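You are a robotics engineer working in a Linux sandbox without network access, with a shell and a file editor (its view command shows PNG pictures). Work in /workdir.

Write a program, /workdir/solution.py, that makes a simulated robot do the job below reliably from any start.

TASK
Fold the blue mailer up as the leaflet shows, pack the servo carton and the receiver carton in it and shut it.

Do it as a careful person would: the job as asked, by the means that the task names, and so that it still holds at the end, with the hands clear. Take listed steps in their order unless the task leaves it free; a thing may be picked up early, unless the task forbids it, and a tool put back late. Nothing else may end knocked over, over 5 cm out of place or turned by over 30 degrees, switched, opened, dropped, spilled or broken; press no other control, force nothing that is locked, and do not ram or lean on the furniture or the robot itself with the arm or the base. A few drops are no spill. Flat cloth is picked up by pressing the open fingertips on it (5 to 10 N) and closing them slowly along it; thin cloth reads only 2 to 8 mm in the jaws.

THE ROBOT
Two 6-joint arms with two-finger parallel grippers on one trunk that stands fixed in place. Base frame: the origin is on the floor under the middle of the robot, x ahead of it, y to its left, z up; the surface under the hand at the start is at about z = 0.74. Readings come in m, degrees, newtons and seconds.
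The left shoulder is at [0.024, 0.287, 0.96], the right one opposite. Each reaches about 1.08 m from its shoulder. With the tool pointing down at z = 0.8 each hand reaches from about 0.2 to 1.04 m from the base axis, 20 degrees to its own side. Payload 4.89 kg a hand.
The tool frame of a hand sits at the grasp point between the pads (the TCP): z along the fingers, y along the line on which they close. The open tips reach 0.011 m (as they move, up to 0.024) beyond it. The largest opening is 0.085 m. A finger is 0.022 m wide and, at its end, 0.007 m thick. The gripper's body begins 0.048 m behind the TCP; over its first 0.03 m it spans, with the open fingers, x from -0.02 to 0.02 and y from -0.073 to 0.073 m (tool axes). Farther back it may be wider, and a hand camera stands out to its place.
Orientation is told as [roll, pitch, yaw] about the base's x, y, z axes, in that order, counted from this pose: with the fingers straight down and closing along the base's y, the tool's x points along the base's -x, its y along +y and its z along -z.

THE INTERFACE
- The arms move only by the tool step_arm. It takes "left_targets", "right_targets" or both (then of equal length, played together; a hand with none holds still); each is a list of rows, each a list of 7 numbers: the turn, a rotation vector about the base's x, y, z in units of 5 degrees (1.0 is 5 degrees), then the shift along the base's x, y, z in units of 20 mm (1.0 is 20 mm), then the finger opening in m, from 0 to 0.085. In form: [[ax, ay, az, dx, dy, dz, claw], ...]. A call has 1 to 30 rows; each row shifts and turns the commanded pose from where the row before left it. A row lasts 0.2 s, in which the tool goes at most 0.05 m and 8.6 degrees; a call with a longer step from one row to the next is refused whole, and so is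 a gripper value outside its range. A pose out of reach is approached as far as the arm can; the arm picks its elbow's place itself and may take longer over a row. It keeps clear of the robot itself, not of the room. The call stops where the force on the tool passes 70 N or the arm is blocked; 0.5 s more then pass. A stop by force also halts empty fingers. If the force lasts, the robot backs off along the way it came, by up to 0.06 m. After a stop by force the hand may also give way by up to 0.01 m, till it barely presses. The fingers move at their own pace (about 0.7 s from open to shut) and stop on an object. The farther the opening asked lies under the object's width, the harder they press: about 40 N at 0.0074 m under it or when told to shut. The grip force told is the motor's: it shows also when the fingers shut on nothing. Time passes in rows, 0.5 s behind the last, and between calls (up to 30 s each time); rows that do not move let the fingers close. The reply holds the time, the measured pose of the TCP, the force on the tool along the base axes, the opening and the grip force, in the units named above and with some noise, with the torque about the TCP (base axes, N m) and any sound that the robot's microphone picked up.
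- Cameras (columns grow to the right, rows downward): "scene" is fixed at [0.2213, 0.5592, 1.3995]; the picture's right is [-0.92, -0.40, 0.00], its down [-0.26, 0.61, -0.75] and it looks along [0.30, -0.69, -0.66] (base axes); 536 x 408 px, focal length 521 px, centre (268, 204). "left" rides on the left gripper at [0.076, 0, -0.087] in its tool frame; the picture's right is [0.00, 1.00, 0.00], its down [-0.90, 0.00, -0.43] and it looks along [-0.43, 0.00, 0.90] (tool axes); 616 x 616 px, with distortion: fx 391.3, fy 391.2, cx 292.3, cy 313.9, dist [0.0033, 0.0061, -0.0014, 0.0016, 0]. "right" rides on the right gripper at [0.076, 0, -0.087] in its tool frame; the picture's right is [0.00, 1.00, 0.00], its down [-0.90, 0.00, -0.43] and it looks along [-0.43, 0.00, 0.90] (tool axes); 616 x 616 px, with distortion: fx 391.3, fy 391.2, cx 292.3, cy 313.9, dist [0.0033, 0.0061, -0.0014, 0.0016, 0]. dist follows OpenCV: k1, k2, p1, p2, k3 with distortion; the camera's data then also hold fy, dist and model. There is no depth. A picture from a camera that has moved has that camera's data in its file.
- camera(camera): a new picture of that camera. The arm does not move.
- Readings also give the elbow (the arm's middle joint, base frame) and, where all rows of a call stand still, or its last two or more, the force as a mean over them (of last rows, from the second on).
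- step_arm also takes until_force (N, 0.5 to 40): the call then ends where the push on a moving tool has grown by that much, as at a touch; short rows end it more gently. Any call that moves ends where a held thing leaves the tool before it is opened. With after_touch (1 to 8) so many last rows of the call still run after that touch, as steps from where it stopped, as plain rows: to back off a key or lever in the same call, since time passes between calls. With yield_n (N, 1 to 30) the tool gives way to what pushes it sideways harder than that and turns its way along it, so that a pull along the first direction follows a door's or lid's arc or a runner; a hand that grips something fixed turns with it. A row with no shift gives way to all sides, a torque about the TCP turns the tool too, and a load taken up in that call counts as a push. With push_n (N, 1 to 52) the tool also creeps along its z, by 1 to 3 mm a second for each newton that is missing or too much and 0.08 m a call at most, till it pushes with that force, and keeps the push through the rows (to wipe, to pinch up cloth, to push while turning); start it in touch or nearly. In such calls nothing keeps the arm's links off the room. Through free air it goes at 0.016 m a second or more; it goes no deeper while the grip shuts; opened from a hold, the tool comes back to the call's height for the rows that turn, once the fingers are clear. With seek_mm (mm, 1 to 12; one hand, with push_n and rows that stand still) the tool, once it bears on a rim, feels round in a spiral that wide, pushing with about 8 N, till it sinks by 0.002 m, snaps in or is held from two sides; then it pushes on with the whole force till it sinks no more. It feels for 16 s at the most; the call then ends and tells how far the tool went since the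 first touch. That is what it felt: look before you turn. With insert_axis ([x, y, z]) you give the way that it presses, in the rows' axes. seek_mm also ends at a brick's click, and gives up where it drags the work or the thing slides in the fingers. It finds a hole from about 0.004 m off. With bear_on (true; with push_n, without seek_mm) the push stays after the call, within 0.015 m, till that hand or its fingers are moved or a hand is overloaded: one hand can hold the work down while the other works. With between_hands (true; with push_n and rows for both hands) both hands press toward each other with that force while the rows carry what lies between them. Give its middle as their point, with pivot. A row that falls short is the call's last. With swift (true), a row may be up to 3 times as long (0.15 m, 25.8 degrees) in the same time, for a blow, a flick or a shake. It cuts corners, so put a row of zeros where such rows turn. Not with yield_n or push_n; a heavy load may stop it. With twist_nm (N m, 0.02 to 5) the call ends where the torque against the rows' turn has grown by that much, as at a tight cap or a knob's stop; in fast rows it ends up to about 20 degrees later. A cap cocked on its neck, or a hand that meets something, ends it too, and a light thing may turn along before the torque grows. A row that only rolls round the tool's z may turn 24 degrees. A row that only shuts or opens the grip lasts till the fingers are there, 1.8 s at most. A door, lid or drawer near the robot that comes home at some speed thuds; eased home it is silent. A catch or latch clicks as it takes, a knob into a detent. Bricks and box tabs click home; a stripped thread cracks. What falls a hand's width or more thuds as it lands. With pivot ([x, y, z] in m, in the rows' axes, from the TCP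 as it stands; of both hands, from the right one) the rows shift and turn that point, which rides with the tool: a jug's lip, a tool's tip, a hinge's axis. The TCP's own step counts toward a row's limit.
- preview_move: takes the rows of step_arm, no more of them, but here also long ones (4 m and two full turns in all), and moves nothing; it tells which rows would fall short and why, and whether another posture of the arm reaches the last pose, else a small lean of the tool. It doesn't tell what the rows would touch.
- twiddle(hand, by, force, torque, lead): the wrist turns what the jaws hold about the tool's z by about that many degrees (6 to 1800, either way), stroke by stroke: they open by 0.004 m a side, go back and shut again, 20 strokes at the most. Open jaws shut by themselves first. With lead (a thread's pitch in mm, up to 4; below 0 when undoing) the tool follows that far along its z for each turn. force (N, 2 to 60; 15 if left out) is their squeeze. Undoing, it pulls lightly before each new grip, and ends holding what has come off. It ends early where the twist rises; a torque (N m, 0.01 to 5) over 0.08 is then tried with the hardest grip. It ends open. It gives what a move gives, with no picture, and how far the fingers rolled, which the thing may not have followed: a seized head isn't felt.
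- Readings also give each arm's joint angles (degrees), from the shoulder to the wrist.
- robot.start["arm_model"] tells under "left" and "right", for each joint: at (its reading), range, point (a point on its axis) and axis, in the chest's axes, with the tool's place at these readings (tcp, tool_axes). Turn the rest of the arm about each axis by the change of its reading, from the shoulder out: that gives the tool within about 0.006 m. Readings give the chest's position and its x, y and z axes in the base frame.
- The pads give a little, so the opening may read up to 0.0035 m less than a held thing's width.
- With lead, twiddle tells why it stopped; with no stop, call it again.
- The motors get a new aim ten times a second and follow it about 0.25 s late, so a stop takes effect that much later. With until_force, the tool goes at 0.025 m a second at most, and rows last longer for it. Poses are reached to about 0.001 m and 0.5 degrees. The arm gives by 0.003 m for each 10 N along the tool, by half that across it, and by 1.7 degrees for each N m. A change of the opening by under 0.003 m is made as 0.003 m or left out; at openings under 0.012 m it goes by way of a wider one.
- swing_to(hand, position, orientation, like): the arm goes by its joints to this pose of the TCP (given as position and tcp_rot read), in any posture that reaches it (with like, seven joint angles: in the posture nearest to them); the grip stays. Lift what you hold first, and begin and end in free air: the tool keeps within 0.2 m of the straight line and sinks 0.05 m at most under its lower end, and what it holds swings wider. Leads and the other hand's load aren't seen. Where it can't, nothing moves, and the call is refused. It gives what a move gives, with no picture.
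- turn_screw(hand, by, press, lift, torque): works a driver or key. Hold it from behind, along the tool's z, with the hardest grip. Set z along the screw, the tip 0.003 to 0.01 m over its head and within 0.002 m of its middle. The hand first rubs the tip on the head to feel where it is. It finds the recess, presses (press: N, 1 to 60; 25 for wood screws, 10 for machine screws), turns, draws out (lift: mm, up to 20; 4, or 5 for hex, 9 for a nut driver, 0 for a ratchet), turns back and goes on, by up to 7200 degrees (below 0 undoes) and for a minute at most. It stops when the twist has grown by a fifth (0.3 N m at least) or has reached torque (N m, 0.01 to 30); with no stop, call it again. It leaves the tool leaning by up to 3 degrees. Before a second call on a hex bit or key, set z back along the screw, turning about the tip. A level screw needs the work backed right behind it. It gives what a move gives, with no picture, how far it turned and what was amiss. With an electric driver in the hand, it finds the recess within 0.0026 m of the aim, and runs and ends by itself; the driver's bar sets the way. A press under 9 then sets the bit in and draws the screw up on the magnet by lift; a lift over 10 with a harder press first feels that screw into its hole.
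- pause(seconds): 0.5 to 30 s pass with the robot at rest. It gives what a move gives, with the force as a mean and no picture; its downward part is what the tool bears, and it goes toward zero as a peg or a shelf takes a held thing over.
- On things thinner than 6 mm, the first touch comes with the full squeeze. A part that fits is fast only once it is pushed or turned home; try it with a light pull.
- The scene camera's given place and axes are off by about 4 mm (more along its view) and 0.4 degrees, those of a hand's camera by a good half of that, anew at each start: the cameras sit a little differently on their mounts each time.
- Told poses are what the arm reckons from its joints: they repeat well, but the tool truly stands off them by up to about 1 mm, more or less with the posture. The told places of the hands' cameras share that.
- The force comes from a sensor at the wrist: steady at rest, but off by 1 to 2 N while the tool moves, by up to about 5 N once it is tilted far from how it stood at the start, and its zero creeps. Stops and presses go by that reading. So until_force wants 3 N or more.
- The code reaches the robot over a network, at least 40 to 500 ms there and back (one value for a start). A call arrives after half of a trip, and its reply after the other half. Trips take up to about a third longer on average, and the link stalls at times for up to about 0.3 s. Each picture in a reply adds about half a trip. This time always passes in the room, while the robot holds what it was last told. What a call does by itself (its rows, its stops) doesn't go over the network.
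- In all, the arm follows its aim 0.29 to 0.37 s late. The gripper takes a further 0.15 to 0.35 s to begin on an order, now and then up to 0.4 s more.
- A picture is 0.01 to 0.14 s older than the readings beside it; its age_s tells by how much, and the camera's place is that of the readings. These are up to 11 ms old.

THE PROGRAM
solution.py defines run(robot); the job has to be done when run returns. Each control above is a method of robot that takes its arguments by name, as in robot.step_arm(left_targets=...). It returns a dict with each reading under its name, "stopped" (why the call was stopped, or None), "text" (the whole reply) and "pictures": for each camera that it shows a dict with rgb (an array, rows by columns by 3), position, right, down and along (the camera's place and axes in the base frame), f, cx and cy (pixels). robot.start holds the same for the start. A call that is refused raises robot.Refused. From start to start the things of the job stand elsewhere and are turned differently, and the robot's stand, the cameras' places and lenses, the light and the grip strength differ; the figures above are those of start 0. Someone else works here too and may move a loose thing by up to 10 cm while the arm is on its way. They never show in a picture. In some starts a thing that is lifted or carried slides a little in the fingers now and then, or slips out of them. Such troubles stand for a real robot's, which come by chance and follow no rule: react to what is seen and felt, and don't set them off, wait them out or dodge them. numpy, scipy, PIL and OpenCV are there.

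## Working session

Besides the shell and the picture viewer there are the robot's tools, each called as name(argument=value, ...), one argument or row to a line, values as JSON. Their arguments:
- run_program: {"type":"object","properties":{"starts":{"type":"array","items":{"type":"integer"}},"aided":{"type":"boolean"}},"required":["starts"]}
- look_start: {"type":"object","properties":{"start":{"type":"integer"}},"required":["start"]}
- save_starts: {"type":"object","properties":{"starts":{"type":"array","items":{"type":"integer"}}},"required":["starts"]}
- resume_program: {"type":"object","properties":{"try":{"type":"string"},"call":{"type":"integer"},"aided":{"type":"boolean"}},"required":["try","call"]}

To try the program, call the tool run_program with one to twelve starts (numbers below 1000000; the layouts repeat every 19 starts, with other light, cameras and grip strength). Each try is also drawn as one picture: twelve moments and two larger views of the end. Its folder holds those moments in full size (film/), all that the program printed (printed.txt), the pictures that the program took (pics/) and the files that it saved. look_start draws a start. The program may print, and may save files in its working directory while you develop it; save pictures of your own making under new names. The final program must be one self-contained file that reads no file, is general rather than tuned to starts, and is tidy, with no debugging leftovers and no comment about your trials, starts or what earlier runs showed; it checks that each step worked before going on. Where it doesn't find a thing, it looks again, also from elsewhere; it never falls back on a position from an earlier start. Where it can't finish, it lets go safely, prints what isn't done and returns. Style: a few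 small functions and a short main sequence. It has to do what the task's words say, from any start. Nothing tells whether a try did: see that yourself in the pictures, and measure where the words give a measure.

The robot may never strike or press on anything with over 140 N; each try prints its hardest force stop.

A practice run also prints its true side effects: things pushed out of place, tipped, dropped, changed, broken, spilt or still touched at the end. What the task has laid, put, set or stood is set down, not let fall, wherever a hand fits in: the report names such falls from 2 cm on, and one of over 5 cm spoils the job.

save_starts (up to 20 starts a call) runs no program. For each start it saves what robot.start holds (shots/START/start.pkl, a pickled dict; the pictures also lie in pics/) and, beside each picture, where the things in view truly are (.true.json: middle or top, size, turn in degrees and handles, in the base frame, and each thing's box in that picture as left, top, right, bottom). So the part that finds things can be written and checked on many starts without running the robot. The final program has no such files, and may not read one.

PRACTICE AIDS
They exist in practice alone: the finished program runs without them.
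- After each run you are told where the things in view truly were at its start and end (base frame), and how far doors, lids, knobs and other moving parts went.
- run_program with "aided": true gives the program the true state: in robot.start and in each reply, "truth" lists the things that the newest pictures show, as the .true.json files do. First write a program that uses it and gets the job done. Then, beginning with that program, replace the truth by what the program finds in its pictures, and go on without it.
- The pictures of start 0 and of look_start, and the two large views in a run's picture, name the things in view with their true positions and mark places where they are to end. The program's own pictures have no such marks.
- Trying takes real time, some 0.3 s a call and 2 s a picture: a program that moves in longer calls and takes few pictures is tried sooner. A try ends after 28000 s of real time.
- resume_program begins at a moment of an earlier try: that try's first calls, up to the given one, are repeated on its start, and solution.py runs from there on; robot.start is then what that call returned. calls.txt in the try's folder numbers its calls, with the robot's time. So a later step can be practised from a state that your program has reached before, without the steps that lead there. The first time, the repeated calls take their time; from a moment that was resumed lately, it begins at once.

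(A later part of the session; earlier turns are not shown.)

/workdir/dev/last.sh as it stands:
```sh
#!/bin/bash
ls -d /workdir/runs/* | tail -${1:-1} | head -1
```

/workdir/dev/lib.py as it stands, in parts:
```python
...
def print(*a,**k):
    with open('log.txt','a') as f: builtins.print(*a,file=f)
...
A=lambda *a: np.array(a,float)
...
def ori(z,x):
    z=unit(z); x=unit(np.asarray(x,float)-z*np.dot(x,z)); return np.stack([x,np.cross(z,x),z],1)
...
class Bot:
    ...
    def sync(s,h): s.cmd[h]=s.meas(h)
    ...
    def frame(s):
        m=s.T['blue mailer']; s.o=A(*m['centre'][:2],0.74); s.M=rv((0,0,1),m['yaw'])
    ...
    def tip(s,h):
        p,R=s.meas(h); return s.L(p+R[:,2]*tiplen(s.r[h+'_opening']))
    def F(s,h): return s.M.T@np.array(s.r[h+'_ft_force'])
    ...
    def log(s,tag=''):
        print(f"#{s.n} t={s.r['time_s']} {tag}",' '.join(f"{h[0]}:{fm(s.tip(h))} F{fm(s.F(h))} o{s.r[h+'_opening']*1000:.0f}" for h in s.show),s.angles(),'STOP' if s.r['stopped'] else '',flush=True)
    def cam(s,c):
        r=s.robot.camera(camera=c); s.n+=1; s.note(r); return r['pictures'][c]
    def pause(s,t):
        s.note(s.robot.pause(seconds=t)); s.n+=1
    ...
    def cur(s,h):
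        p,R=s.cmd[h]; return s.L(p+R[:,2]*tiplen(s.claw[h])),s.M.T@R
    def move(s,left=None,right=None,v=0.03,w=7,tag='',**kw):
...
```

```bash
cd /workdir; tail -n +5 $(dev/last.sh)/log.txt
```

```text
#5 t=11.0  r:(35.2,-130.1,0.0) F(0.5,-1.7,2.0) o0  |M0,0,1 y-93 t0 STOP
#6 t=12.3  r:(35.1,-127.4,0.0) F(-0.7,-1.4,1.7) o0  |M0,0,1 y-93 t0 
#7 t=14.1  r:(35.0,-124.9,-0.0) F(-0.3,-7.0,2.9) o0  |M-0,1,1 y-93 t0 
#8 t=17.2  r:(35.0,-117.3,18.9) F(0.0,-0.4,-0.5) o0  |M-0,3,1 y-93 t0 
#9 t=19.5  r:(34.4,-114.4,31.3) F(-0.1,-0.1,-0.1) o0  |M-0,3,1 y-93 t0 
#10 t=21.0  r:(34.8,-108.3,40.0) F(0.1,-0.7,-0.4) o0  |M-0,3,1 y-93 t0 
#11 t=22.4  r:(35.3,-100.3,47.8) F(-0.3,-0.7,-0.1) o0  |M-0,3,1 y-93 t0 
#12 t=23.8  r:(34.7,-92.1,53.9) F(0.1,-0.7,-0.4) o0  |M-0,3,1 y-93 t0 
#14 t=26.3  r:(34.5,-134.3,50.0) F(-0.3,0.3,0.1) o0  |M-0,3,1 y-93 t0 
#15 t=32.0  r:(34.5,-134.2,49.9) F(-0.3,0.1,0.3) o0  |M-0,3,1 y-93 t0 
#16 t=35.5  r:(34.5,-139.2,12.0) F(0.2,0.2,0.1) o0  |M-0,3,1 y-93 t0 
#17 t=38.1  r:(34.6,-108.8,12.4) F(0.4,-0.4,-0.2) o0  |M-0,3,1 y-93 t0 
#18 t=40.1  r:(34.6,-93.9,20.1) F(0.3,-0.1,-0.3) o0  |M-0,3,1 y-93 t0 
#19 t=42.2  r:(34.9,-79.4,30.1) F(0.3,-0.2,-0.1) o0  |M-0,3,1 y-93 t0 
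#20 t=44.0  r:(35.0,-68.4,39.5) F(0.6,0.0,-0.3) o0  |M-0,3,1 y-93 t0 
#21 t=46.4  r:(34.7,-124.2,40.0) F(-0.1,0.1,0.0) o0  |M-0,3,1 y-93 t0 
#22 t=52.1  r:(34.7,-124.2,39.9) F(-0.1,-0.1,0.2) o0  |M-0,3,1 y-93 t0 
#23 t=77.8  r:(34.7,-124.2,39.9) F(-0.0,0.2,0.1) o0  |M-0,3,1 y-93 t0 
#24 t=81.4  r:(34.0,-67.5,44.6) F(0.1,-0.6,0.0) o0  |M-0,3,1 y-93 t0 
#25 t=83.2  r:(33.8,-56.8,49.8) F(0.5,-0.4,-0.2) o0  |M-0,3,1 y-93 t0 
#26 t=84.9  r:(33.8,-46.8,49.7) F(0.5,-0.3,-0.2) o0  |M-0,3,1 y-93 t0 
#27 t=87.5  r:(34.2,-113.6,44.8) F(0.5,0.3,-0.2) o0  |M-0,3,1 y-93 t0 
#28 t=93.2  r:(34.1,-113.5,44.8) F(0.5,0.1,-0.2) o0  |M-0,3,1 y-93 t0 
#29 t=96.5  r:(33.6,-67.8,44.3) F(0.1,-0.5,0.0) o0  |M-0,3,1 y-93 t0 
#30 t=98.7  r:(33.9,-46.8,49.9) F(0.1,-0.4,-0.2) o0  |M-0,3,1 y-93 t0 
#31 t=100.5  r:(33.4,-36.5,44.7) F(-0.1,-0.7,0.6) o0  |M-0,3,1 y-93 t0 
#32 t=102.4  r:(33.8,-26.9,39.6) F(0.1,-0.5,0.6) o0  |M-0,3,1 y-93 t0 
#33 t=104.1  r:(33.8,-21.3,34.5) F(0.1,-0.1,0.5) o0  |M-0,3,1 y-93 t0 
#36 t=107.5  r:(34.4,-99.2,50.0) F(0.2,0.4,0.3) o0  |M-0,3,1 y-93 t0 
#37 t=113.1  r:(34.4,-99.1,50.0) F(0.3,0.6,0.2) o0  |M-0,3,1 y-93 t0 
#38 t=138.8  r:(34.4,-99.1,50.0) F(0.4,0.5,0.1) o0  |M-0,3,1 y-93 t0 
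#38 t=138.8  l:(-59.6,3.7,4.2) F(-1.5,-2.9,44.6) o0  |M-0,3,1 y-93 t0 
```

```bash
cd /workdir; cat > solution.py <<'E'
import sys; sys.path.insert(0,'/workdir/dev')
from lib import *
T=lambda a:(0,np.sin(np.radians(a)),-np.cos(np.radians(a)))
def run(robot):
    b=Bot(robot); b.frame(); P=b.pose; b.verbose=False; b.show=('right',)
    S=lambda: '%.1f,%.1f:%.1f,%.1f,%.1f'%(*b.tip('right')[1:],*(b.F('right'))[1:],b.T['blue mailer front wall']['now'])
    Rr=ori(T(-10),(1,0,0)); ax=list(b.M@A(0,1,0))
    p,_=b.cur('right'); b.move(right=[P(p,Rr)]*5,push_n=15,insert_axis=ax); print(S())
    for k in range(12):
        p,_=b.cur('right'); b.move(right=[P(p+A(0,0,3),Rr)]*3,v=0.003,push_n=15,insert_axis=ax); print(S())
        if b.F('right')[1]>-3: return
    p,_=b.cur('right'); b.cam('right')
    def arc(a):
        t=np.radians(a); return A(0,62.5*(1-np.cos(t))-1.5*np.sin(t),62.5*np.sin(t))
    a0=b.T['blue mailer front wall']['now']; p=p-arc(a0)
    for a in range(40,70,10): b.move(right=[P(p+arc(a)+A(0,2,0),Rr) for a in (a-5,a,a)]); print(S())
    b.cam('right'); b.verbose=True
    b.move(right=[P((35,-135,50),Rr)]*3,v=0.01); b.pause(5); b.log()
    Rr=ori(T(0),(0,-1,0))
    b.move(right=[P((35,-140,12),Rr)],v=0.01)
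    for y,z in ((-110,12),(-95,20),(-80,30),(-69,40)):
        b.move(right=[P((35,y,z),Rr)]*3,v=0.005)
    b.move(right=[P((35,-125,40),Rr)]*3,v=0.01); b.pause(5); b.log(); b.pause(25); b.log()
    for y,z in ((-69,45),(-58,50),(-48,50)):
        b.move(right=[P((35,y,z),Rr)]*3,v=0.005)
    b.move(right=[P((35,-115,45),Rr)]*3,v=0.01); b.pause(5); b.log()
    for y,z in ((-69,45),(-48,50),(-38,45),(-28,40),(-22,35)):
        b.move(right=[P((35,y,z),Rr)]*3,v=0.005)
    b.cam('right');b.cam('scene')
    b.move(right=[P((35,-48,50),Rr),P((35,-100,50),Rr)],v=0.01); b.pause(5); b.log(); b.pause(25); b.log()
    b.show=('left',); b.log()
E
```

```text
(no output)
```

resume_program(
  try="015_start1",
  call=6,
  aided=true,
)

```text
start 1: the program ran to its end; ended at 21 s after 5 calls; force stops 0; side effects: spares box is still touched; picture: runs/016_start1/film.png
truly, at the start (base frame, m): blue mailer middle [0.58, -0.047, 0.741], turned -93.0 degrees; servo carton middle [0.626, 0.366, 0.749], turned -173.0 degrees; blue mailer inside top [0.584, -0.047, 0.743], turned -93.0 degrees; receiver carton middle [0.716, -0.247, 0.748], turned 23.0 degrees; blue mailer right inner wall middle [0.568, -0.245, 0.741], turned to 0.0 degrees (shut 90.0, open 0.0); blue mailer right wall top middle [0.57, -0.211, 0.741], turned to 0.0 degrees (shut 90.0, open 0.0); blue mailer right outer wall middle [0.572, -0.176, 0.741], turned to -0.0 degrees (shut 90.0, open 0.0); blue mailer right back ear middle [0.66, -0.172, 0.741], turned to 0.0 degrees (shut 90.0, open 0.0); blue mailer right front ear middle [0.487, -0.161, 0.741], turned to -0.0 degrees (shut 90.0, open 0.0); blue mailer left inner wall middle [0.592, 0.152, 0.741], turned to 0.0 degrees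 (shut 90.0, open 0.0); blue mailer right lid wing middle [0.748, -0.167, 0.741], turned to 0.0 degrees (shut 90.0, open 0.0); blue mailer left wall top middle [0.59, 0.118, 0.741], turned to 0.0 degrees (shut 90.0, open 0.0); blue mailer back wall middle [0.668, -0.052, 0.741], turned to -0.0 degrees (shut 90.0, open 0.0); blue mailer left outer wall middle [0.588, 0.083, 0.741], turned to -0.0 degrees (shut 90.0, open 0.0); blue mailer front wall middle [0.493, -0.041, 0.741], turned to 0.0 degrees (shut 90.0, open 0.0); blue mailer left front ear middle [0.501, 0.078, 0.741], turned to -0.0 degrees (shut 90.0, open 0.0)
truly, at the end (base frame, m): blue mailer middle [0.587, -0.046, 0.741], turned -91.0 degrees; servo carton middle [0.626, 0.366, 0.749], turned -173.0 degrees; blue mailer inside top [0.591, -0.046, 0.743], turned -91.0 degrees; receiver carton middle [0.716, -0.247, 0.748], turned 23.0 degrees; blue mailer front wall middle [0.5, -0.045, 0.742], turned to 0.4 degrees (shut 90.0, open 0.0); blue mailer left outer wall middle [0.59, 0.084, 0.742], turned to 0.1 degrees (shut 90.0, open 0.0); blue mailer left wall top middle [0.59, 0.119, 0.742], turned to -0.0 degrees (shut 90.0, open 0.0); blue mailer right front ear middle [0.499, -0.165, 0.742], turned to 0.0 degrees (shut 90.0, open 0.0); blue mailer left back ear middle [0.676, 0.072, 0.741], turned to 0.0 degrees (shut 90.0, open 0.0); blue mailer left front ear middle [0.503, 0.075, 0.742], turned to 0.0 degrees (shut 90.0, open 0.0); blue mailer back wall middle [0.675, -0.048, 0.741], turned to 0.0 degrees (shut 90.0, open 0.0); blue mailer left inner wall middle [0.591, 0.153, 0.742], turned to -0.0 degrees (shut 90.0, open 0.0); blue mailer right outer wall middle [0.585, -0.176, 0.742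], turned to 0.8 degrees (shut 90.0, open 0.0); blue mailer right wall top middle [0.584, -0.211, 0.742], turned to -0.1 degrees (shut 90.0, open 0.0); blue mailer left lid wing middle [0.764, 0.061, 0.742], turned to 0.0 degrees (shut 90.0, open 0.0); blue mailer lid middle [0.762, -0.049, 0.742], turned to -0.0 degrees (shut 90.0, open 0.0)
truly, parts that move: blue mailer right inner wall turns from 90 (shut) to 0 (open) degrees: 0 at the start, 0 to 0 on the way, 0 at the end; blue mailer right wall top turns from 90 (shut) to 0 (open) degrees: 0 at the start, -0.1 to 0 on the way, -0.1 at the end; blue mailer right outer wall turns from 90 (shut) to 0 (open) degrees: -0 at the start, -0 to 0.8 on the way, 0.8 at the end; blue mailer right back ear turns from 90 (shut) to 0 (open) degrees: 0 at the start, 0 to 0 on the way, 0 at the end; blue mailer right front ear turns from 90 (shut) to 0 (open) degrees: -0 at the start, -0 to -0 on the way, 0 at the end; blue mailer left inner wall turns from 90 (shut) to 0 (open) degrees: 0 at the start, 0 to 0 on the way, -0 at the end; blue mailer right lid wing turns from 90 (shut) to 0 (open) degrees: 0 at the start, 0 to 0 on the way, 0 at the end; blue mailer left wall top turns from 90 (shut) to 0 (open) degrees: 0 at the start, 0 to 0 on the way, -0 at the end
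```

```bash
cd /workdir; cat $(dev/last.sh)/log.txt
```

```text
-122.3,0.2:-10.4,3.9,0.0
-119.1,1.5:-10.7,-0.3,1.2
-117.4,4.0:-12.1,0.1,3.3
-116.2,6.5:-12.2,-0.8,5.4
-104.7,11.4:-1.0,-0.2,0.4
```

```bash
cd /workdir; cat > solution.py <<'E'
import sys; sys.path.insert(0,'/workdir/dev')
from lib import *
T=lambda a:(0,np.sin(np.radians(a)),-np.cos(np.radians(a)))
def run(robot):
    b=Bot(robot); b.frame(); P=b.pose; b.verbose=False
    ang=lambda: b.T['blue mailer front wall']['now']
    X=25
    for name,lean,xd,off,o,N,follow in (('back0',0,(1,0,0),6.5,0,6,0),('corner',0,(1,-1,0),12,0,7,0),('back-8',-8,(1,0,0),6.5,0,6,0),('back-20',-20,(1,0,0),6.5,0,8,0),('back-8f',-8,(1,0,0),6.5,0,8,1),
              ('pad+3',3,(1,0,0),-42.5,0.085,7,0),('pad+3',3,(1,0,0),-42.5,0.085,11,0),('back-8',-8,(1,0,0),6.5,0,9,0)):
        b.frame(); y0=-119-off-4; Rr=ori(T(lean),xd)
        b.sync('right'); b.move(right=P((X,y0,15),Rr,o)); b.pause(0.5); b.sync('right')
        b.move(right=P((X,y0,10),Rr,o)); f0=b.F('right'); a0=ang()
        b.move(right=P((X,y0,-5),Rr,o),until_force=4,v=0.002)
        p,_=b.cur('right'); z=p[2]-0.5; y=y0+2; b.move(right=[P((X,y,z),Rr,o)]*2)
        for k in range(8):
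            e=N+2+(b.F('right')-f0)[1]
            if e<1: break
            y+=min(e/3.5,1.5); b.move(right=[P((X,y,z),Rr,o)]*2)
        z0=b.tip('right')[2]; out=[]
        for k in range(1,11):
            h=k*2.0; R=ori(T(lean-follow*h*0.92),xd)
            b.move(right=[P((X,y+h*h/125,z+h),R,o)]*2); f=b.F('right')-f0
            out.append('%.1f/%.1f:%.1f,%.1f'%(b.tip('right')[2]-z0,ang()*1.09,f[1],f[2]))
            if f[1]>-1.5: break
        print(name,N,'a0',a0,' '.join(out))
        b.move(right=P((X,y0-3,z+22),Rr,o))
        yy=-105+(43 if o else 0)
        b.move(right=P((X,yy,z+22),Rr,o)); b.move(right=P((X,yy,z+3),Rr,o),v=0.004); b.pause(3); b.move(right=P((X,yy,z+15),Rr,o))
E
```

```text
(no output)
```

resume_program(
  try="015_start1",
  call=4,
  aided=true,
)

```text
start 1: the program ran to its end; ended at 284 s after 197 calls; force stops 0; side effects: spares box is still touched; picture: runs/017_start1/film.png
truly, at the start (base frame, m): blue mailer middle [0.58, -0.047, 0.741], turned -93.0 degrees; servo carton middle [0.626, 0.366, 0.749], turned -173.0 degrees; blue mailer inside top [0.584, -0.047, 0.743], turned -93.0 degrees; receiver carton middle [0.716, -0.247, 0.748], turned 23.0 degrees; blue mailer right inner wall middle [0.568, -0.245, 0.741], turned to 0.0 degrees (shut 90.0, open 0.0); blue mailer right wall top middle [0.57, -0.211, 0.741], turned to 0.0 degrees (shut 90.0, open 0.0); blue mailer right outer wall middle [0.572, -0.176, 0.741], turned to -0.0 degrees (shut 90.0, open 0.0); blue mailer right back ear middle [0.66, -0.172, 0.741], turned to 0.0 degrees (shut 90.0, open 0.0); blue mailer right front ear middle [0.487, -0.161, 0.741], turned to -0.0 degrees (shut 90.0, open 0.0); blue mailer left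 inner wall middle [0.592, 0.152, 0.741], turned to 0.0 degrees (shut 90.0, open 0.0); blue mailer right lid wing middle [0.748, -0.167, 0.741], turned to 0.0 degrees (shut 90.0, open 0.0); blue mailer left wall top middle [0.59, 0.118, 0.741], turned to 0.0 degrees (shut 90.0, open 0.0); blue mailer back wall middle [0.668, -0.052, 0.741], turned to -0.0 degrees (shut 90.0, open 0.0); blue mailer left outer wall middle [0.588, 0.083, 0.741], turned to -0.0 degrees (shut 90.0, open 0.0); blue mailer front wall middle [0.493, -0.041, 0.741], turned to 0.0 degrees (shut 90.0, open 0.0); blue mailer left front ear middle [0.501, 0.078, 0.741], turned to -0.0 degrees (shut 90.0, open 0.0)
truly, at the end (base frame, m): blue mailer middle [0.59, -0.046, 0.741], turned -90.0 degrees; servo carton middle [0.626, 0.366, 0.749], turned -173.0 degrees; blue mailer inside top [0.594, -0.046, 0.743], turned -90.0 degrees; receiver carton middle [0.716, -0.247, 0.748], turned 23.0 degrees; blue mailer front wall middle [0.502, -0.047, 0.742], turned to 1.2 degrees (shut 90.0, open 0.0); blue mailer left outer wall middle [0.589, 0.084, 0.742], turned to 0.2 degrees (shut 90.0, open 0.0); blue mailer left wall top middle [0.589, 0.118, 0.742], turned to -0.0 degrees (shut 90.0, open 0.0); blue mailer left back ear middle [0.676, 0.074, 0.742], turned to 0.1 degrees (shut 90.0, open 0.0); blue mailer left front ear middle [0.503, 0.073, 0.742], turned to 0.0 degrees (shut 90.0, open 0.0); blue mailer right front ear middle [0.504, -0.167, 0.742], turned to 0.1 degrees (shut 90.0, open 0.0); blue mailer back wall middle [0.678, -0.046, 0.741], turned to 0.0 degrees (shut 90.0, open 0.0); blue mailer left inner wall middle [0.589, 0.153, 0.742], turned to -0.0 degrees (shut 90.0, open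 0.0); blue mailer right outer wall middle [0.591, -0.176, 0.742], turned to 0.0 degrees (shut 90.0, open 0.0); blue mailer right wall top middle [0.591, -0.211, 0.742], turned to -0.0 degrees (shut 90.0, open 0.0); blue mailer left lid wing middle [0.764, 0.065, 0.742], turned to 0.0 degrees (shut 90.0, open 0.0); blue mailer lid middle [0.765, -0.045, 0.742], turned to -0.0 degrees (shut 90.0, open 0.0)
truly, parts that move: blue mailer right inner wall turns from 90 (shut) to 0 (open) degrees: 0 at the start, 0 to 0 on the way, 0 at the end; blue mailer right wall top turns from 90 (shut) to 0 (open) degrees: 0 at the start, 0 to 0 on the way, -0 at the end; blue mailer right outer wall turns from 90 (shut) to 0 (open) degrees: -0 at the start, -0 to -0 on the way, 0 at the end; blue mailer right back ear turns from 90 (shut) to 0 (open) degrees: 0 at the start, 0 to 0 on the way, -0 at the end; blue mailer right front ear turns from 90 (shut) to 0 (open) degrees: -0 at the start, -0 to 0.1 on the way, 0.1 at the end; blue mailer left inner wall turns from 90 (shut) to 0 (open) degrees: 0 at the start, 0 to 0 on the way, -0 at the end; blue mailer right lid wing turns from 90 (shut) to 0 (open) degrees: 0 at the start, 0 to 0 on the way, 0 at the end; blue mailer left wall top turns from 90 (shut) to 0 (open) degrees: 0 at the start, 0 to 0 on the way, -0 at the end
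```

```bash
cd /workdir; cat $(dev/last.sh)/log.txt
```

```text
back0 6 a0 0.0 0.4/0.4:-5.6,-0.6 2.2/2.0:-5.1,-0.8 4.1/4.3:-4.7,-1.4 6.0/6.1:-4.6,-1.7 7.9/7.8:-4.7,-1.6 9.7/9.6:-5.1,-2.2 13.2/0.0:-0.1,-0.2
corner 7 a0 0.0 0.7/0.7:-6.8,-0.5 2.2/2.3:-6.5,-0.9 4.9/4.8:-5.5,-1.1 5.7/5.8:-5.0,-1.8 7.7/7.6:-6.4,-2.0 9.4/9.0:-4.8,-2.1 11.8/10.7:-5.2,-2.5 15.9/0.0:0.0,-0.4
back-8 6 a0 0.0 0.4/0.4:-5.7,-0.1 2.2/2.1:-4.8,-0.8 4.2/4.1:-6.6,-1.1 6.0/6.0:-4.4,-1.7 7.7/7.5:-5.9,-1.8 9.3/9.2:-6.2,-1.9 11.7/11.2:-5.7,-2.4 15.2/0.0:-0.4,0.0
back-20 8 a0 0.0 0.4/0.4:-7.3,-1.1 2.1/2.2:-6.7,-1.4 4.4/4.4:-6.1,-1.8 6.5/6.3:-6.1,-2.1 8.1/8.1:-6.2,-2.0 9.9/9.8:-7.8,-2.7 11.6/11.1:-5.6,-3.0 13.3/12.8:-7.4,-2.8 17.6/0.0:0.3,-0.6
back-8f 8 a0 0.0 0.1/0.0:-9.4,-0.3 2.2/2.0:-9.3,-0.8 4.1/3.7:-9.1,-1.1 6.0/5.5:-9.3,-1.2 8.2/7.3:-8.5,-1.5 9.6/8.5:-9.5,-1.0 11.8/10.4:-7.1,-2.6 15.7/0.0:-0.6,-0.5
pad+3 7 a0 0.0 0.4/0.3:-7.5,-0.2 2.6/2.7:-7.0,-1.1 3.7/3.9:-6.8,-1.0 6.0/6.4:-7.3,-1.2 8.4/8.5:-6.3,-1.9 10.0/10.5:-6.2,-2.0 12.1/12.1:-6.0,-2.3 13.9/14.1:-7.9,-2.1 15.9/15.5:-8.2,-2.4 19.1/0.2:-0.3,0.1
pad+3 11 a0 0.0 0.6/0.3:-10.8,0.0 2.4/2.2:-9.9,-0.8 4.5/4.3:-10.3,-1.2 6.7/6.2:-10.8,-0.7 8.6/8.3:-10.3,-0.9 10.3/10.1:-10.1,-1.3 12.3/12.0:-10.1,-1.4 14.2/13.7:-10.1,-1.9 15.9/15.8:-9.7,-2.3 17.8/17.7:-9.6,-2.0
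back-8 9 a0 0.3 0.2/0.5:-8.3,-0.2 2.3/2.8:-8.1,-0.6 4.3/4.7:-8.1,-1.0 6.4/6.6:-8.0,-1.1 8.1/8.4:-7.9,-1.2 9.6/9.8:-7.4,-1.5 11.7/12.1:-8.1,-1.2 13.6/13.8:-8.4,-1.9 15.2/15.6:-8.4,-2.3 17.9/18.1:-9.0,-2.6
```

```bash
cd /workdir; cat > solution.py <<'E'
import sys; sys.path.insert(0,'/workdir/dev')
from lib import *
T=lambda a:(0,np.sin(np.radians(a)),-np.cos(np.radians(a)))
def run(robot):
    b=Bot(robot); b.frame(); P=b.pose; b.verbose=False; b.show=('right',)
    ang=lambda: b.T['blue mailer front wall']['now']
    X=25; o=0.085; Rr=ori(T(3),(1,0,0)); y0=-119+42.5-4; N=11
    b.move(right=P((X,y0,15),Rr,o)); b.pause(0.5); b.sync('right')
    b.move(right=P((X,y0,10),Rr,o)); f0=b.F('right')
    b.move(right=P((X,y0,-5),Rr,o),until_force=4,v=0.002)
    p,_=b.cur('right'); z=p[2]-0.5; y=y0+2; b.move(right=[P((X,y,z),Rr,o)]*2)
    for k in range(8):
        e=N+2+(b.F('right')-f0)[1]
        if e<1: break
        y+=min(e/3.5,1.5); b.move(right=[P((X,y,z),Rr,o)]*2)
    z0=b.tip('right')[2]; out=[]
    for a in (3,6,9,12,15,18,21,24,28,32,36,40,45,50,55,60):
        t=np.radians(a)
        b.move(right=[P((X,y+62.5*(1-np.cos(t))+min(a,20)*0.05,z+62.5*np.sin(t)),Rr,o)]*2); f=b.F('right')-f0; t=np.radians(ang())
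        out.append('%.1f/%.1f:%.1f,%.1f Fp%.1f|'%(a,ang(),f[1],f[2],-f[1]*np.sin(t)-f[2]*np.cos(t)))
        if f[1]>-1.5: break
    print(' '.join(out)); b.cam('right'); b.verbose=True
    b.move(right=[P((X,-85,60),Rr,o),P((X,-85,80),Rr,o)],v=0.01); b.pause(5); b.log(); b.pause(20); b.log()
    for a in (90,110,130,150):
        th=ang()
        def G(a,r,o): 
            t=np.radians(a); d=A(0,-np.cos(t),np.sin(t)); return P(A(X,-56.5,1.5)+r*d,ori(-d,(1,0,0)),o,at=0)
        if th<20: break
        b.move(right=G(th,90,0.03)); b.move(right=G(th,35,0.03),v=0.01); b.move(right=G(th,35,0.0))
        b.move(right=[G(q,35,0) for q in np.linspace(th,a,12)]); b.pause(1); print('torque',b.M.T@b.r['right_moment'])
        b.move(right=[G(q,35,0) for q in np.linspace(a,a-30,6)]); print('torque',b.M.T@b.r['right_moment'])
        b.move(right=G(a-30,35,0.03)); b.move(right=G(a-30,90,0.03)); b.pause(5); b.log(); b.pause(20); b.log()
E
```

```text
(no output)
```

resume_program(
  try="015_start1",
  call=4,
  aided=true,
)

```text
start 1: the program ran to its end; ended at 65 s after 25 calls; force stops 0; side effects: spares box is still touched; picture: runs/018_start1/film.png
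truly, at the start (base frame, m): blue mailer middle [0.58, -0.047, 0.741], turned -93.0 degrees; servo carton middle [0.626, 0.366, 0.749], turned -173.0 degrees; blue mailer inside top [0.584, -0.047, 0.743], turned -93.0 degrees; receiver carton middle [0.716, -0.247, 0.748], turned 23.0 degrees; blue mailer right inner wall middle [0.568, -0.245, 0.741], turned to 0.0 degrees (shut 90.0, open 0.0); blue mailer right wall top middle [0.57, -0.211, 0.741], turned to 0.0 degrees (shut 90.0, open 0.0); blue mailer right outer wall middle [0.572, -0.176, 0.741], turned to -0.0 degrees (shut 90.0, open 0.0); blue mailer right back ear middle [0.66, -0.172, 0.741], turned to 0.0 degrees (shut 90.0, open 0.0); blue mailer right front ear middle [0.487, -0.161, 0.741], turned to -0.0 degrees (shut 90.0, open 0.0); blue mailer left inner wall middle [0.592, 0.152, 0.741], turned to 0.0 degrees (shut 90.0, open 0.0); blue mailer right lid wing middle [0.748, -0.167, 0.741], turned to 0.0 degrees (shut 90.0, open 0.0); blue mailer left wall top middle [0.59, 0.118, 0.741], turned to 0.0 degrees (shut 90.0, open 0.0); blue mailer back wall middle [0.668, -0.052, 0.741], turned to -0.0 degrees (shut 90.0, open 0.0); blue mailer left outer wall middle [0.588, 0.083, 0.741], turned to -0.0 degrees (shut 90.0, open 0.0); blue mailer front wall middle [0.493, -0.041, 0.741], turned to 0.0 degrees (shut 90.0, open 0.0); blue mailer left front ear middle [0.501, 0.078, 0.741], turned to -0.0 degrees (shut 90.0, open 0.0)
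truly, at the end (base frame, m): blue mailer middle [0.586, -0.046, 0.741], turned -92.0 degrees; servo carton middle [0.626, 0.366, 0.749], turned -173.0 degrees; blue mailer inside top [0.589, -0.046, 0.743], turned -92.0 degrees; receiver carton middle [0.716, -0.247, 0.748], turned 23.0 degrees; blue mailer left outer wall middle [0.59, 0.084, 0.742], turned to 0.1 degrees (shut 90.0, open 0.0); blue mailer front wall middle [0.498, -0.043, 0.743], turned to 3.3 degrees (shut 90.0, open 0.0); blue mailer left wall top middle [0.591, 0.119, 0.742], turned to -0.0 degrees (shut 90.0, open 0.0); blue mailer left back ear middle [0.676, 0.071, 0.742], turned to 0.1 degrees (shut 90.0, open 0.0); blue mailer left front ear middle [0.503, 0.077, 0.743], turned to 0.0 degrees (shut 90.0, open 0.0); blue mailer back wall middle [0.674, -0.049, 0.741], turned to 0.0 degrees (shut 90.0, open 0.0); blue mailer left inner wall middle [0.592, 0.153, 0.742], turned to -0.0 degrees (shut 90.0, open 0.0); blue mailer right front ear middle [0.495, -0.163, 0.743], turned to -0.0 degrees (shut 90.0, open 0.0); blue mailer right outer wall middle [0.581, -0.176, 0.742], turned to 0.6 degrees (shut 90.0, open 0.0); blue mailer left lid wing middle [0.764, 0.058, 0.741], turned to 0.0 degrees (shut 90.0, open 0.0); blue mailer right wall top middle [0.58, -0.211, 0.742], turned to -0.1 degrees (shut 90.0, open 0.0); blue mailer lid middle [0.76, -0.052, 0.742], turned to -0.0 degrees (shut 90.0, open 0.0)
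truly, parts that move: blue mailer right inner wall turns from 90 (shut) to 0 (open) degrees: 0 at the start, 0 to 0 on the way, -0 at the end; blue mailer right wall top turns from 90 (shut) to 0 (open) degrees: 0 at the start, -0.1 to 0 on the way, -0.1 at the end; blue mailer right outer wall turns from 90 (shut) to 0 (open) degrees: -0 at the start, -0 to 0.7 on the way, 0.6 at the end; blue mailer right back ear turns from 90 (shut) to 0 (open) degrees: 0 at the start, 0 to 0 on the way, -0 at the end; blue mailer right front ear turns from 90 (shut) to 0 (open) degrees: -0 at the start, -0 to -0 on the way, -0 at the end; blue mailer left inner wall turns from 90 (shut) to 0 (open) degrees: 0 at the start, 0 to 0 on the way, -0 at the end; blue mailer right lid wing turns from 90 (shut) to 0 (open) degrees: 0 at the start, 0 to 0 on the way, 0 at the end; blue mailer left wall top turns from 90 (shut) to 0 (open) degrees: 0 at the start, 0 to 0 on the way, -0 at the end
```

```bash
cd /workdir; cat $(dev/last.sh)/log.txt
```

```text
3.0/1.9:-9.2,-1.3 Fp1.6| 6.0/4.7:-9.5,-1.8 Fp2.6| 9.0/7.9:-8.7,-1.9 Fp3.1| 12.0/10.6:-9.1,-2.6 Fp4.2| 15.0/13.5:-10.8,-2.4 Fp4.8| 18.0/16.2:-10.4,-2.0 Fp4.8| 21.0/18.7:-9.6,-1.9 Fp4.9| 24.0/3.3:-0.3,-0.8 Fp0.8|
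#23 t=38.6  r:(25.6,-84.9,80.2) F(0.4,-0.1,-0.4) o85 F=3 Rout=1 |M-1,5,1 y-92 t0 
#24 t=44.3  r:(25.7,-85.0,79.9) F(0.3,-0.2,-0.5) o85 F=3 Rout=1 |M-1,5,1 y-92 t0 
#25 t=65.0  r:(25.7,-85.0,79.9) F(0.2,-0.2,-0.5) o85 F=3 Rout=1 |M-1,5,1 y-92 t0 
```

```bash
cd /workdir; ls; cat dev/lib.py; cat solution.py; ls runs | tail -5
```

```text
dev
pics
runs
shots
solution.py
start0
import numpy as np, time, pickle, os
from scipy.spatial.transform import Rotation as Rot
import builtins
def print(*a,**k):
    with open('log.txt','a') as f: builtins.print(*a,file=f)
np.set_printoptions(suppress=True)
R0=np.diag([-1.,1,-1])
A=lambda *a: np.array(a,float)
def unit(v): v=np.asarray(v,float); return v/np.linalg.norm(v)
def rot(rpy): return Rot.from_euler('xyz',rpy,degrees=True).as_matrix()@R0
def rv(axis,deg): return Rot.from_rotvec(unit(axis)*deg,degrees=True).as_matrix()
def ori(z,x):
    z=unit(z); x=unit(np.asarray(x,float)-z*np.dot(x,z)); return np.stack([x,np.cross(z,x),z],1)
def tiplen(o):
    # reach of the tips beyond the TCP at opening o
    y=0.037-(0.085-o)/2
    return 0.011+np.sqrt(0.0575**2-y*y)-0.044
SHORT={'front wall':'F','back wall':'B','lid':'lid','tuck flap':'tuck'}
for s in ('left','right'):
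    for k,v in {'front ear':'fe','back ear':'be','outer wall':'out','wall top':'top','inner wall':'in','lid wing':'wing'}.items(): SHORT[s+' '+k]=s[0].upper()+v
fm=lambda v:'('+','.join(f'{x:.1f}' for x in v)+')'
class Bot:
    show=('left','right')
    def __init__(s,robot):
        s.robot=robot; s.r=robot.start; s.cmd={}; s.claw={}; s.T={}; s.n=0
        for h in ('left','right'): s.sync(h); s.claw[h]=min(0.085,s.r[h+'_opening'])
        s.o=A(0,0,0); s.M=np.eye(3); s.note(s.r); s.verbose=True
    def sync(s,h): s.cmd[h]=s.meas(h)
    def meas(s,h): return np.array(s.r[h+'_position']),rot(s.r[h+'_tcp_rot'])
    def note(s,r):
        s.r={**s.r,**r}; s.fresh=set()
        t=r.get('truth') or []
        if isinstance(t,dict): t=t['things']
        for x in t: s.T[x['name']]=x; s.fresh.add(x['name'])
    def frame(s):
        m=s.T['blue mailer']; s.o=A(*m['centre'][:2],0.74); s.M=rv((0,0,1),m['yaw'])
    def W(s,p): return s.o+s.M@np.asarray(p,float)/1000
    def L(s,p): return s.M.T@(np.asarray(p)-s.o)*1000
    def tip(s,h):
        p,R=s.meas(h); return s.L(p+R[:,2]*tiplen(s.r[h+'_opening']))
    def F(s,h): return s.M.T@np.array(s.r[h+'_ft_force'])
    def angles(s):
        m=s.T['blue mailer']
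        return ' '.join(f"{v}={s.T['blue mailer '+k]['now']:.0f}" for k,v in SHORT.items() if 'blue mailer '+k in s.fresh and abs(s.T['blue mailer '+k]['now'])>0.5)+' |M%.0f,%.0f,%.0f y%.0f t%.0f'%(*s.L(m['centre']),m['yaw'],m['tilt'])
    def log(s,tag=''):
        print(f"#{s.n} t={s.r['time_s']} {tag}",' '.join(f"{h[0]}:{fm(s.tip(h))} F{fm(s.F(h))} o{s.r[h+'_opening']*1000:.0f}" for h in s.show),s.angles(),'STOP' if s.r['stopped'] else '',flush=True)
    def cam(s,c):
        r=s.robot.camera(camera=c); s.n+=1; s.note(r); return r['pictures'][c]
    def pause(s,t):
        s.note(s.robot.pause(seconds=t)); s.n+=1
    def pose(s,p,R,o=0.0,at=None):
        R=s.M@R; return (s.W(p)-R[:,2]*tiplen(o if at is None else at),R,o)
    def cur(s,h):
        p,R=s.cmd[h]; return s.L(p+R[:,2]*tiplen(s.claw[h])),s.M.T@R
    def move(s,left=None,right=None,v=0.03,w=7,tag='',**kw):
        paths={h:(p if isinstance(p,list) else [p]) for h,p in (('left',left),('right',right)) if p is not None}
        N=max(map(len,paths.values())); rows={h:[] for h in paths}; cur={h:s.cmd[h] for h in paths}; trail={h:[] for h in paths}
        for i in range(N):
            seg={}
            for h,P in paths.items():
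                p,R,o=P[min(i,len(P)-1)]
                seg[h]=(p-cur[h][0],Rot.from_matrix(R@cur[h][1].T).as_rotvec(degrees=True),o); cur[h]=(p,R)
            n=max(1,int(np.ceil(max(max(np.linalg.norm(d)/v,np.linalg.norm(a)/w) for d,a,o in seg.values()))))
            for h,(d,a,o) in seg.items(): rows[h]+=[[*(a/5/n),*(d/0.02/n),float(o)]]*n
        n=len(next(iter(rows.values())))
        for i in range(0,n,30):
            r=s.robot.step_arm(**{h+'_targets':[[float(x) for x in q] for q in R[i:i+30]] for h,R in rows.items()},**kw); s.n+=1; s.note(r)
            extra=[l for l in r['text'].split('\n') if not any(l.startswith(k) for k in ('time_s','left_','right_','chest')) and 'joints allow' not in l]
            extra=[e[:230] for e in extra if 'changed by as much' not in e and 'stops so far' not in e]
            if extra: print('   >>',extra)
            short='out of reach' in r['text']
            if r['stopped'] or short: break
        for h in paths:
            s.claw[h]=rows[h][-1][6]
            if r['stopped'] or short or 'push_n' in kw or 'yield_n' in kw: s.sync(h)
            else: s.cmd[h]=cur[h]
        if s.verbose: s.log(tag)
        return r
import sys; sys.path.insert(0,'/workdir/dev')
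from lib import *
T=lambda a:(0,np.sin(np.radians(a)),-np.cos(np.radians(a)))
def run(robot):
    b=Bot(robot); b.frame(); P=b.pose; b.verbose=False; b.show=('right',)
    ang=lambda: b.T['blue mailer front wall']['now']
    X=25; o=0.085; Rr=ori(T(3),(1,0,0)); y0=-119+42.5-4; N=11
    b.move(right=P((X,y0,15),Rr,o)); b.pause(0.5); b.sync('right')
    b.move(right=P((X,y0,10),Rr,o)); f0=b.F('right')
    b.move(right=P((X,y0,-5),Rr,o),until_force=4,v=0.002)
    p,_=b.cur('right'); z=p[2]-0.5; y=y0+2; b.move(right=[P((X,y,z),Rr,o)]*2)
    for k in range(8):
        e=N+2+(b.F('right')-f0)[1]
        if e<1: break
        y+=min(e/3.5,1.5); b.move(right=[P((X,y,z),Rr,o)]*2)
    z0=b.tip('right')[2]; out=[]
    for a in (3,6,9,12,15,18,21,24,28,32,36,40,45,50,55,60):
        t=np.radians(a)
        b.move(right=[P((X,y+62.5*(1-np.cos(t))+min(a,20)*0.05,z+62.5*np.sin(t)),Rr,o)]*2); f=b.F('right')-f0; t=np.radians(ang())
        out.append('%.1f/%.1f:%.1f,%.1f Fp%.1f|'%(a,ang(),f[1],f[2],-f[1]*np.sin(t)-f[2]*np.cos(t)))
        if f[1]>-1.5: break
    print(' '.join(out)); b.cam('right'); b.verbose=True
    b.move(right=[P((X,-85,60),Rr,o),P((X,-85,80),Rr,o)],v=0.01); b.pause(5); b.log(); b.pause(20); b.log()
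    for a in (90,110,130,150):
        th=ang()
        def G(a,r,o): 
            t=np.radians(a); d=A(0,-np.cos(t),np.sin(t)); return P(A(X,-56.5,1.5)+r*d,ori(-d,(1,0,0)),o,at=0)
        if th<20: break
        b.move(right=G(th,90,0.03)); b.move(right=G(th,35,0.03),v=0.01); b.move(right=G(th,35,0.0))
        b.move(right=[G(q,35,0) for q in np.linspace(th,a,12)]); b.pause(1); print('torque',b.M.T@b.r['right_moment'])
        b.move(right=[G(q,35,0) for q in np.linspace(a,a-30,6)]); print('torque',b.M.T@b.r['right_moment'])
        b.move(right=G(a-30,35,0.03)); b.move(right=G(a-30,90,0.03)); b.pause(5); b.log(); b.pause(20); b.log()
014_start1
015_start1
016_start1
017_start1
018_start1
```

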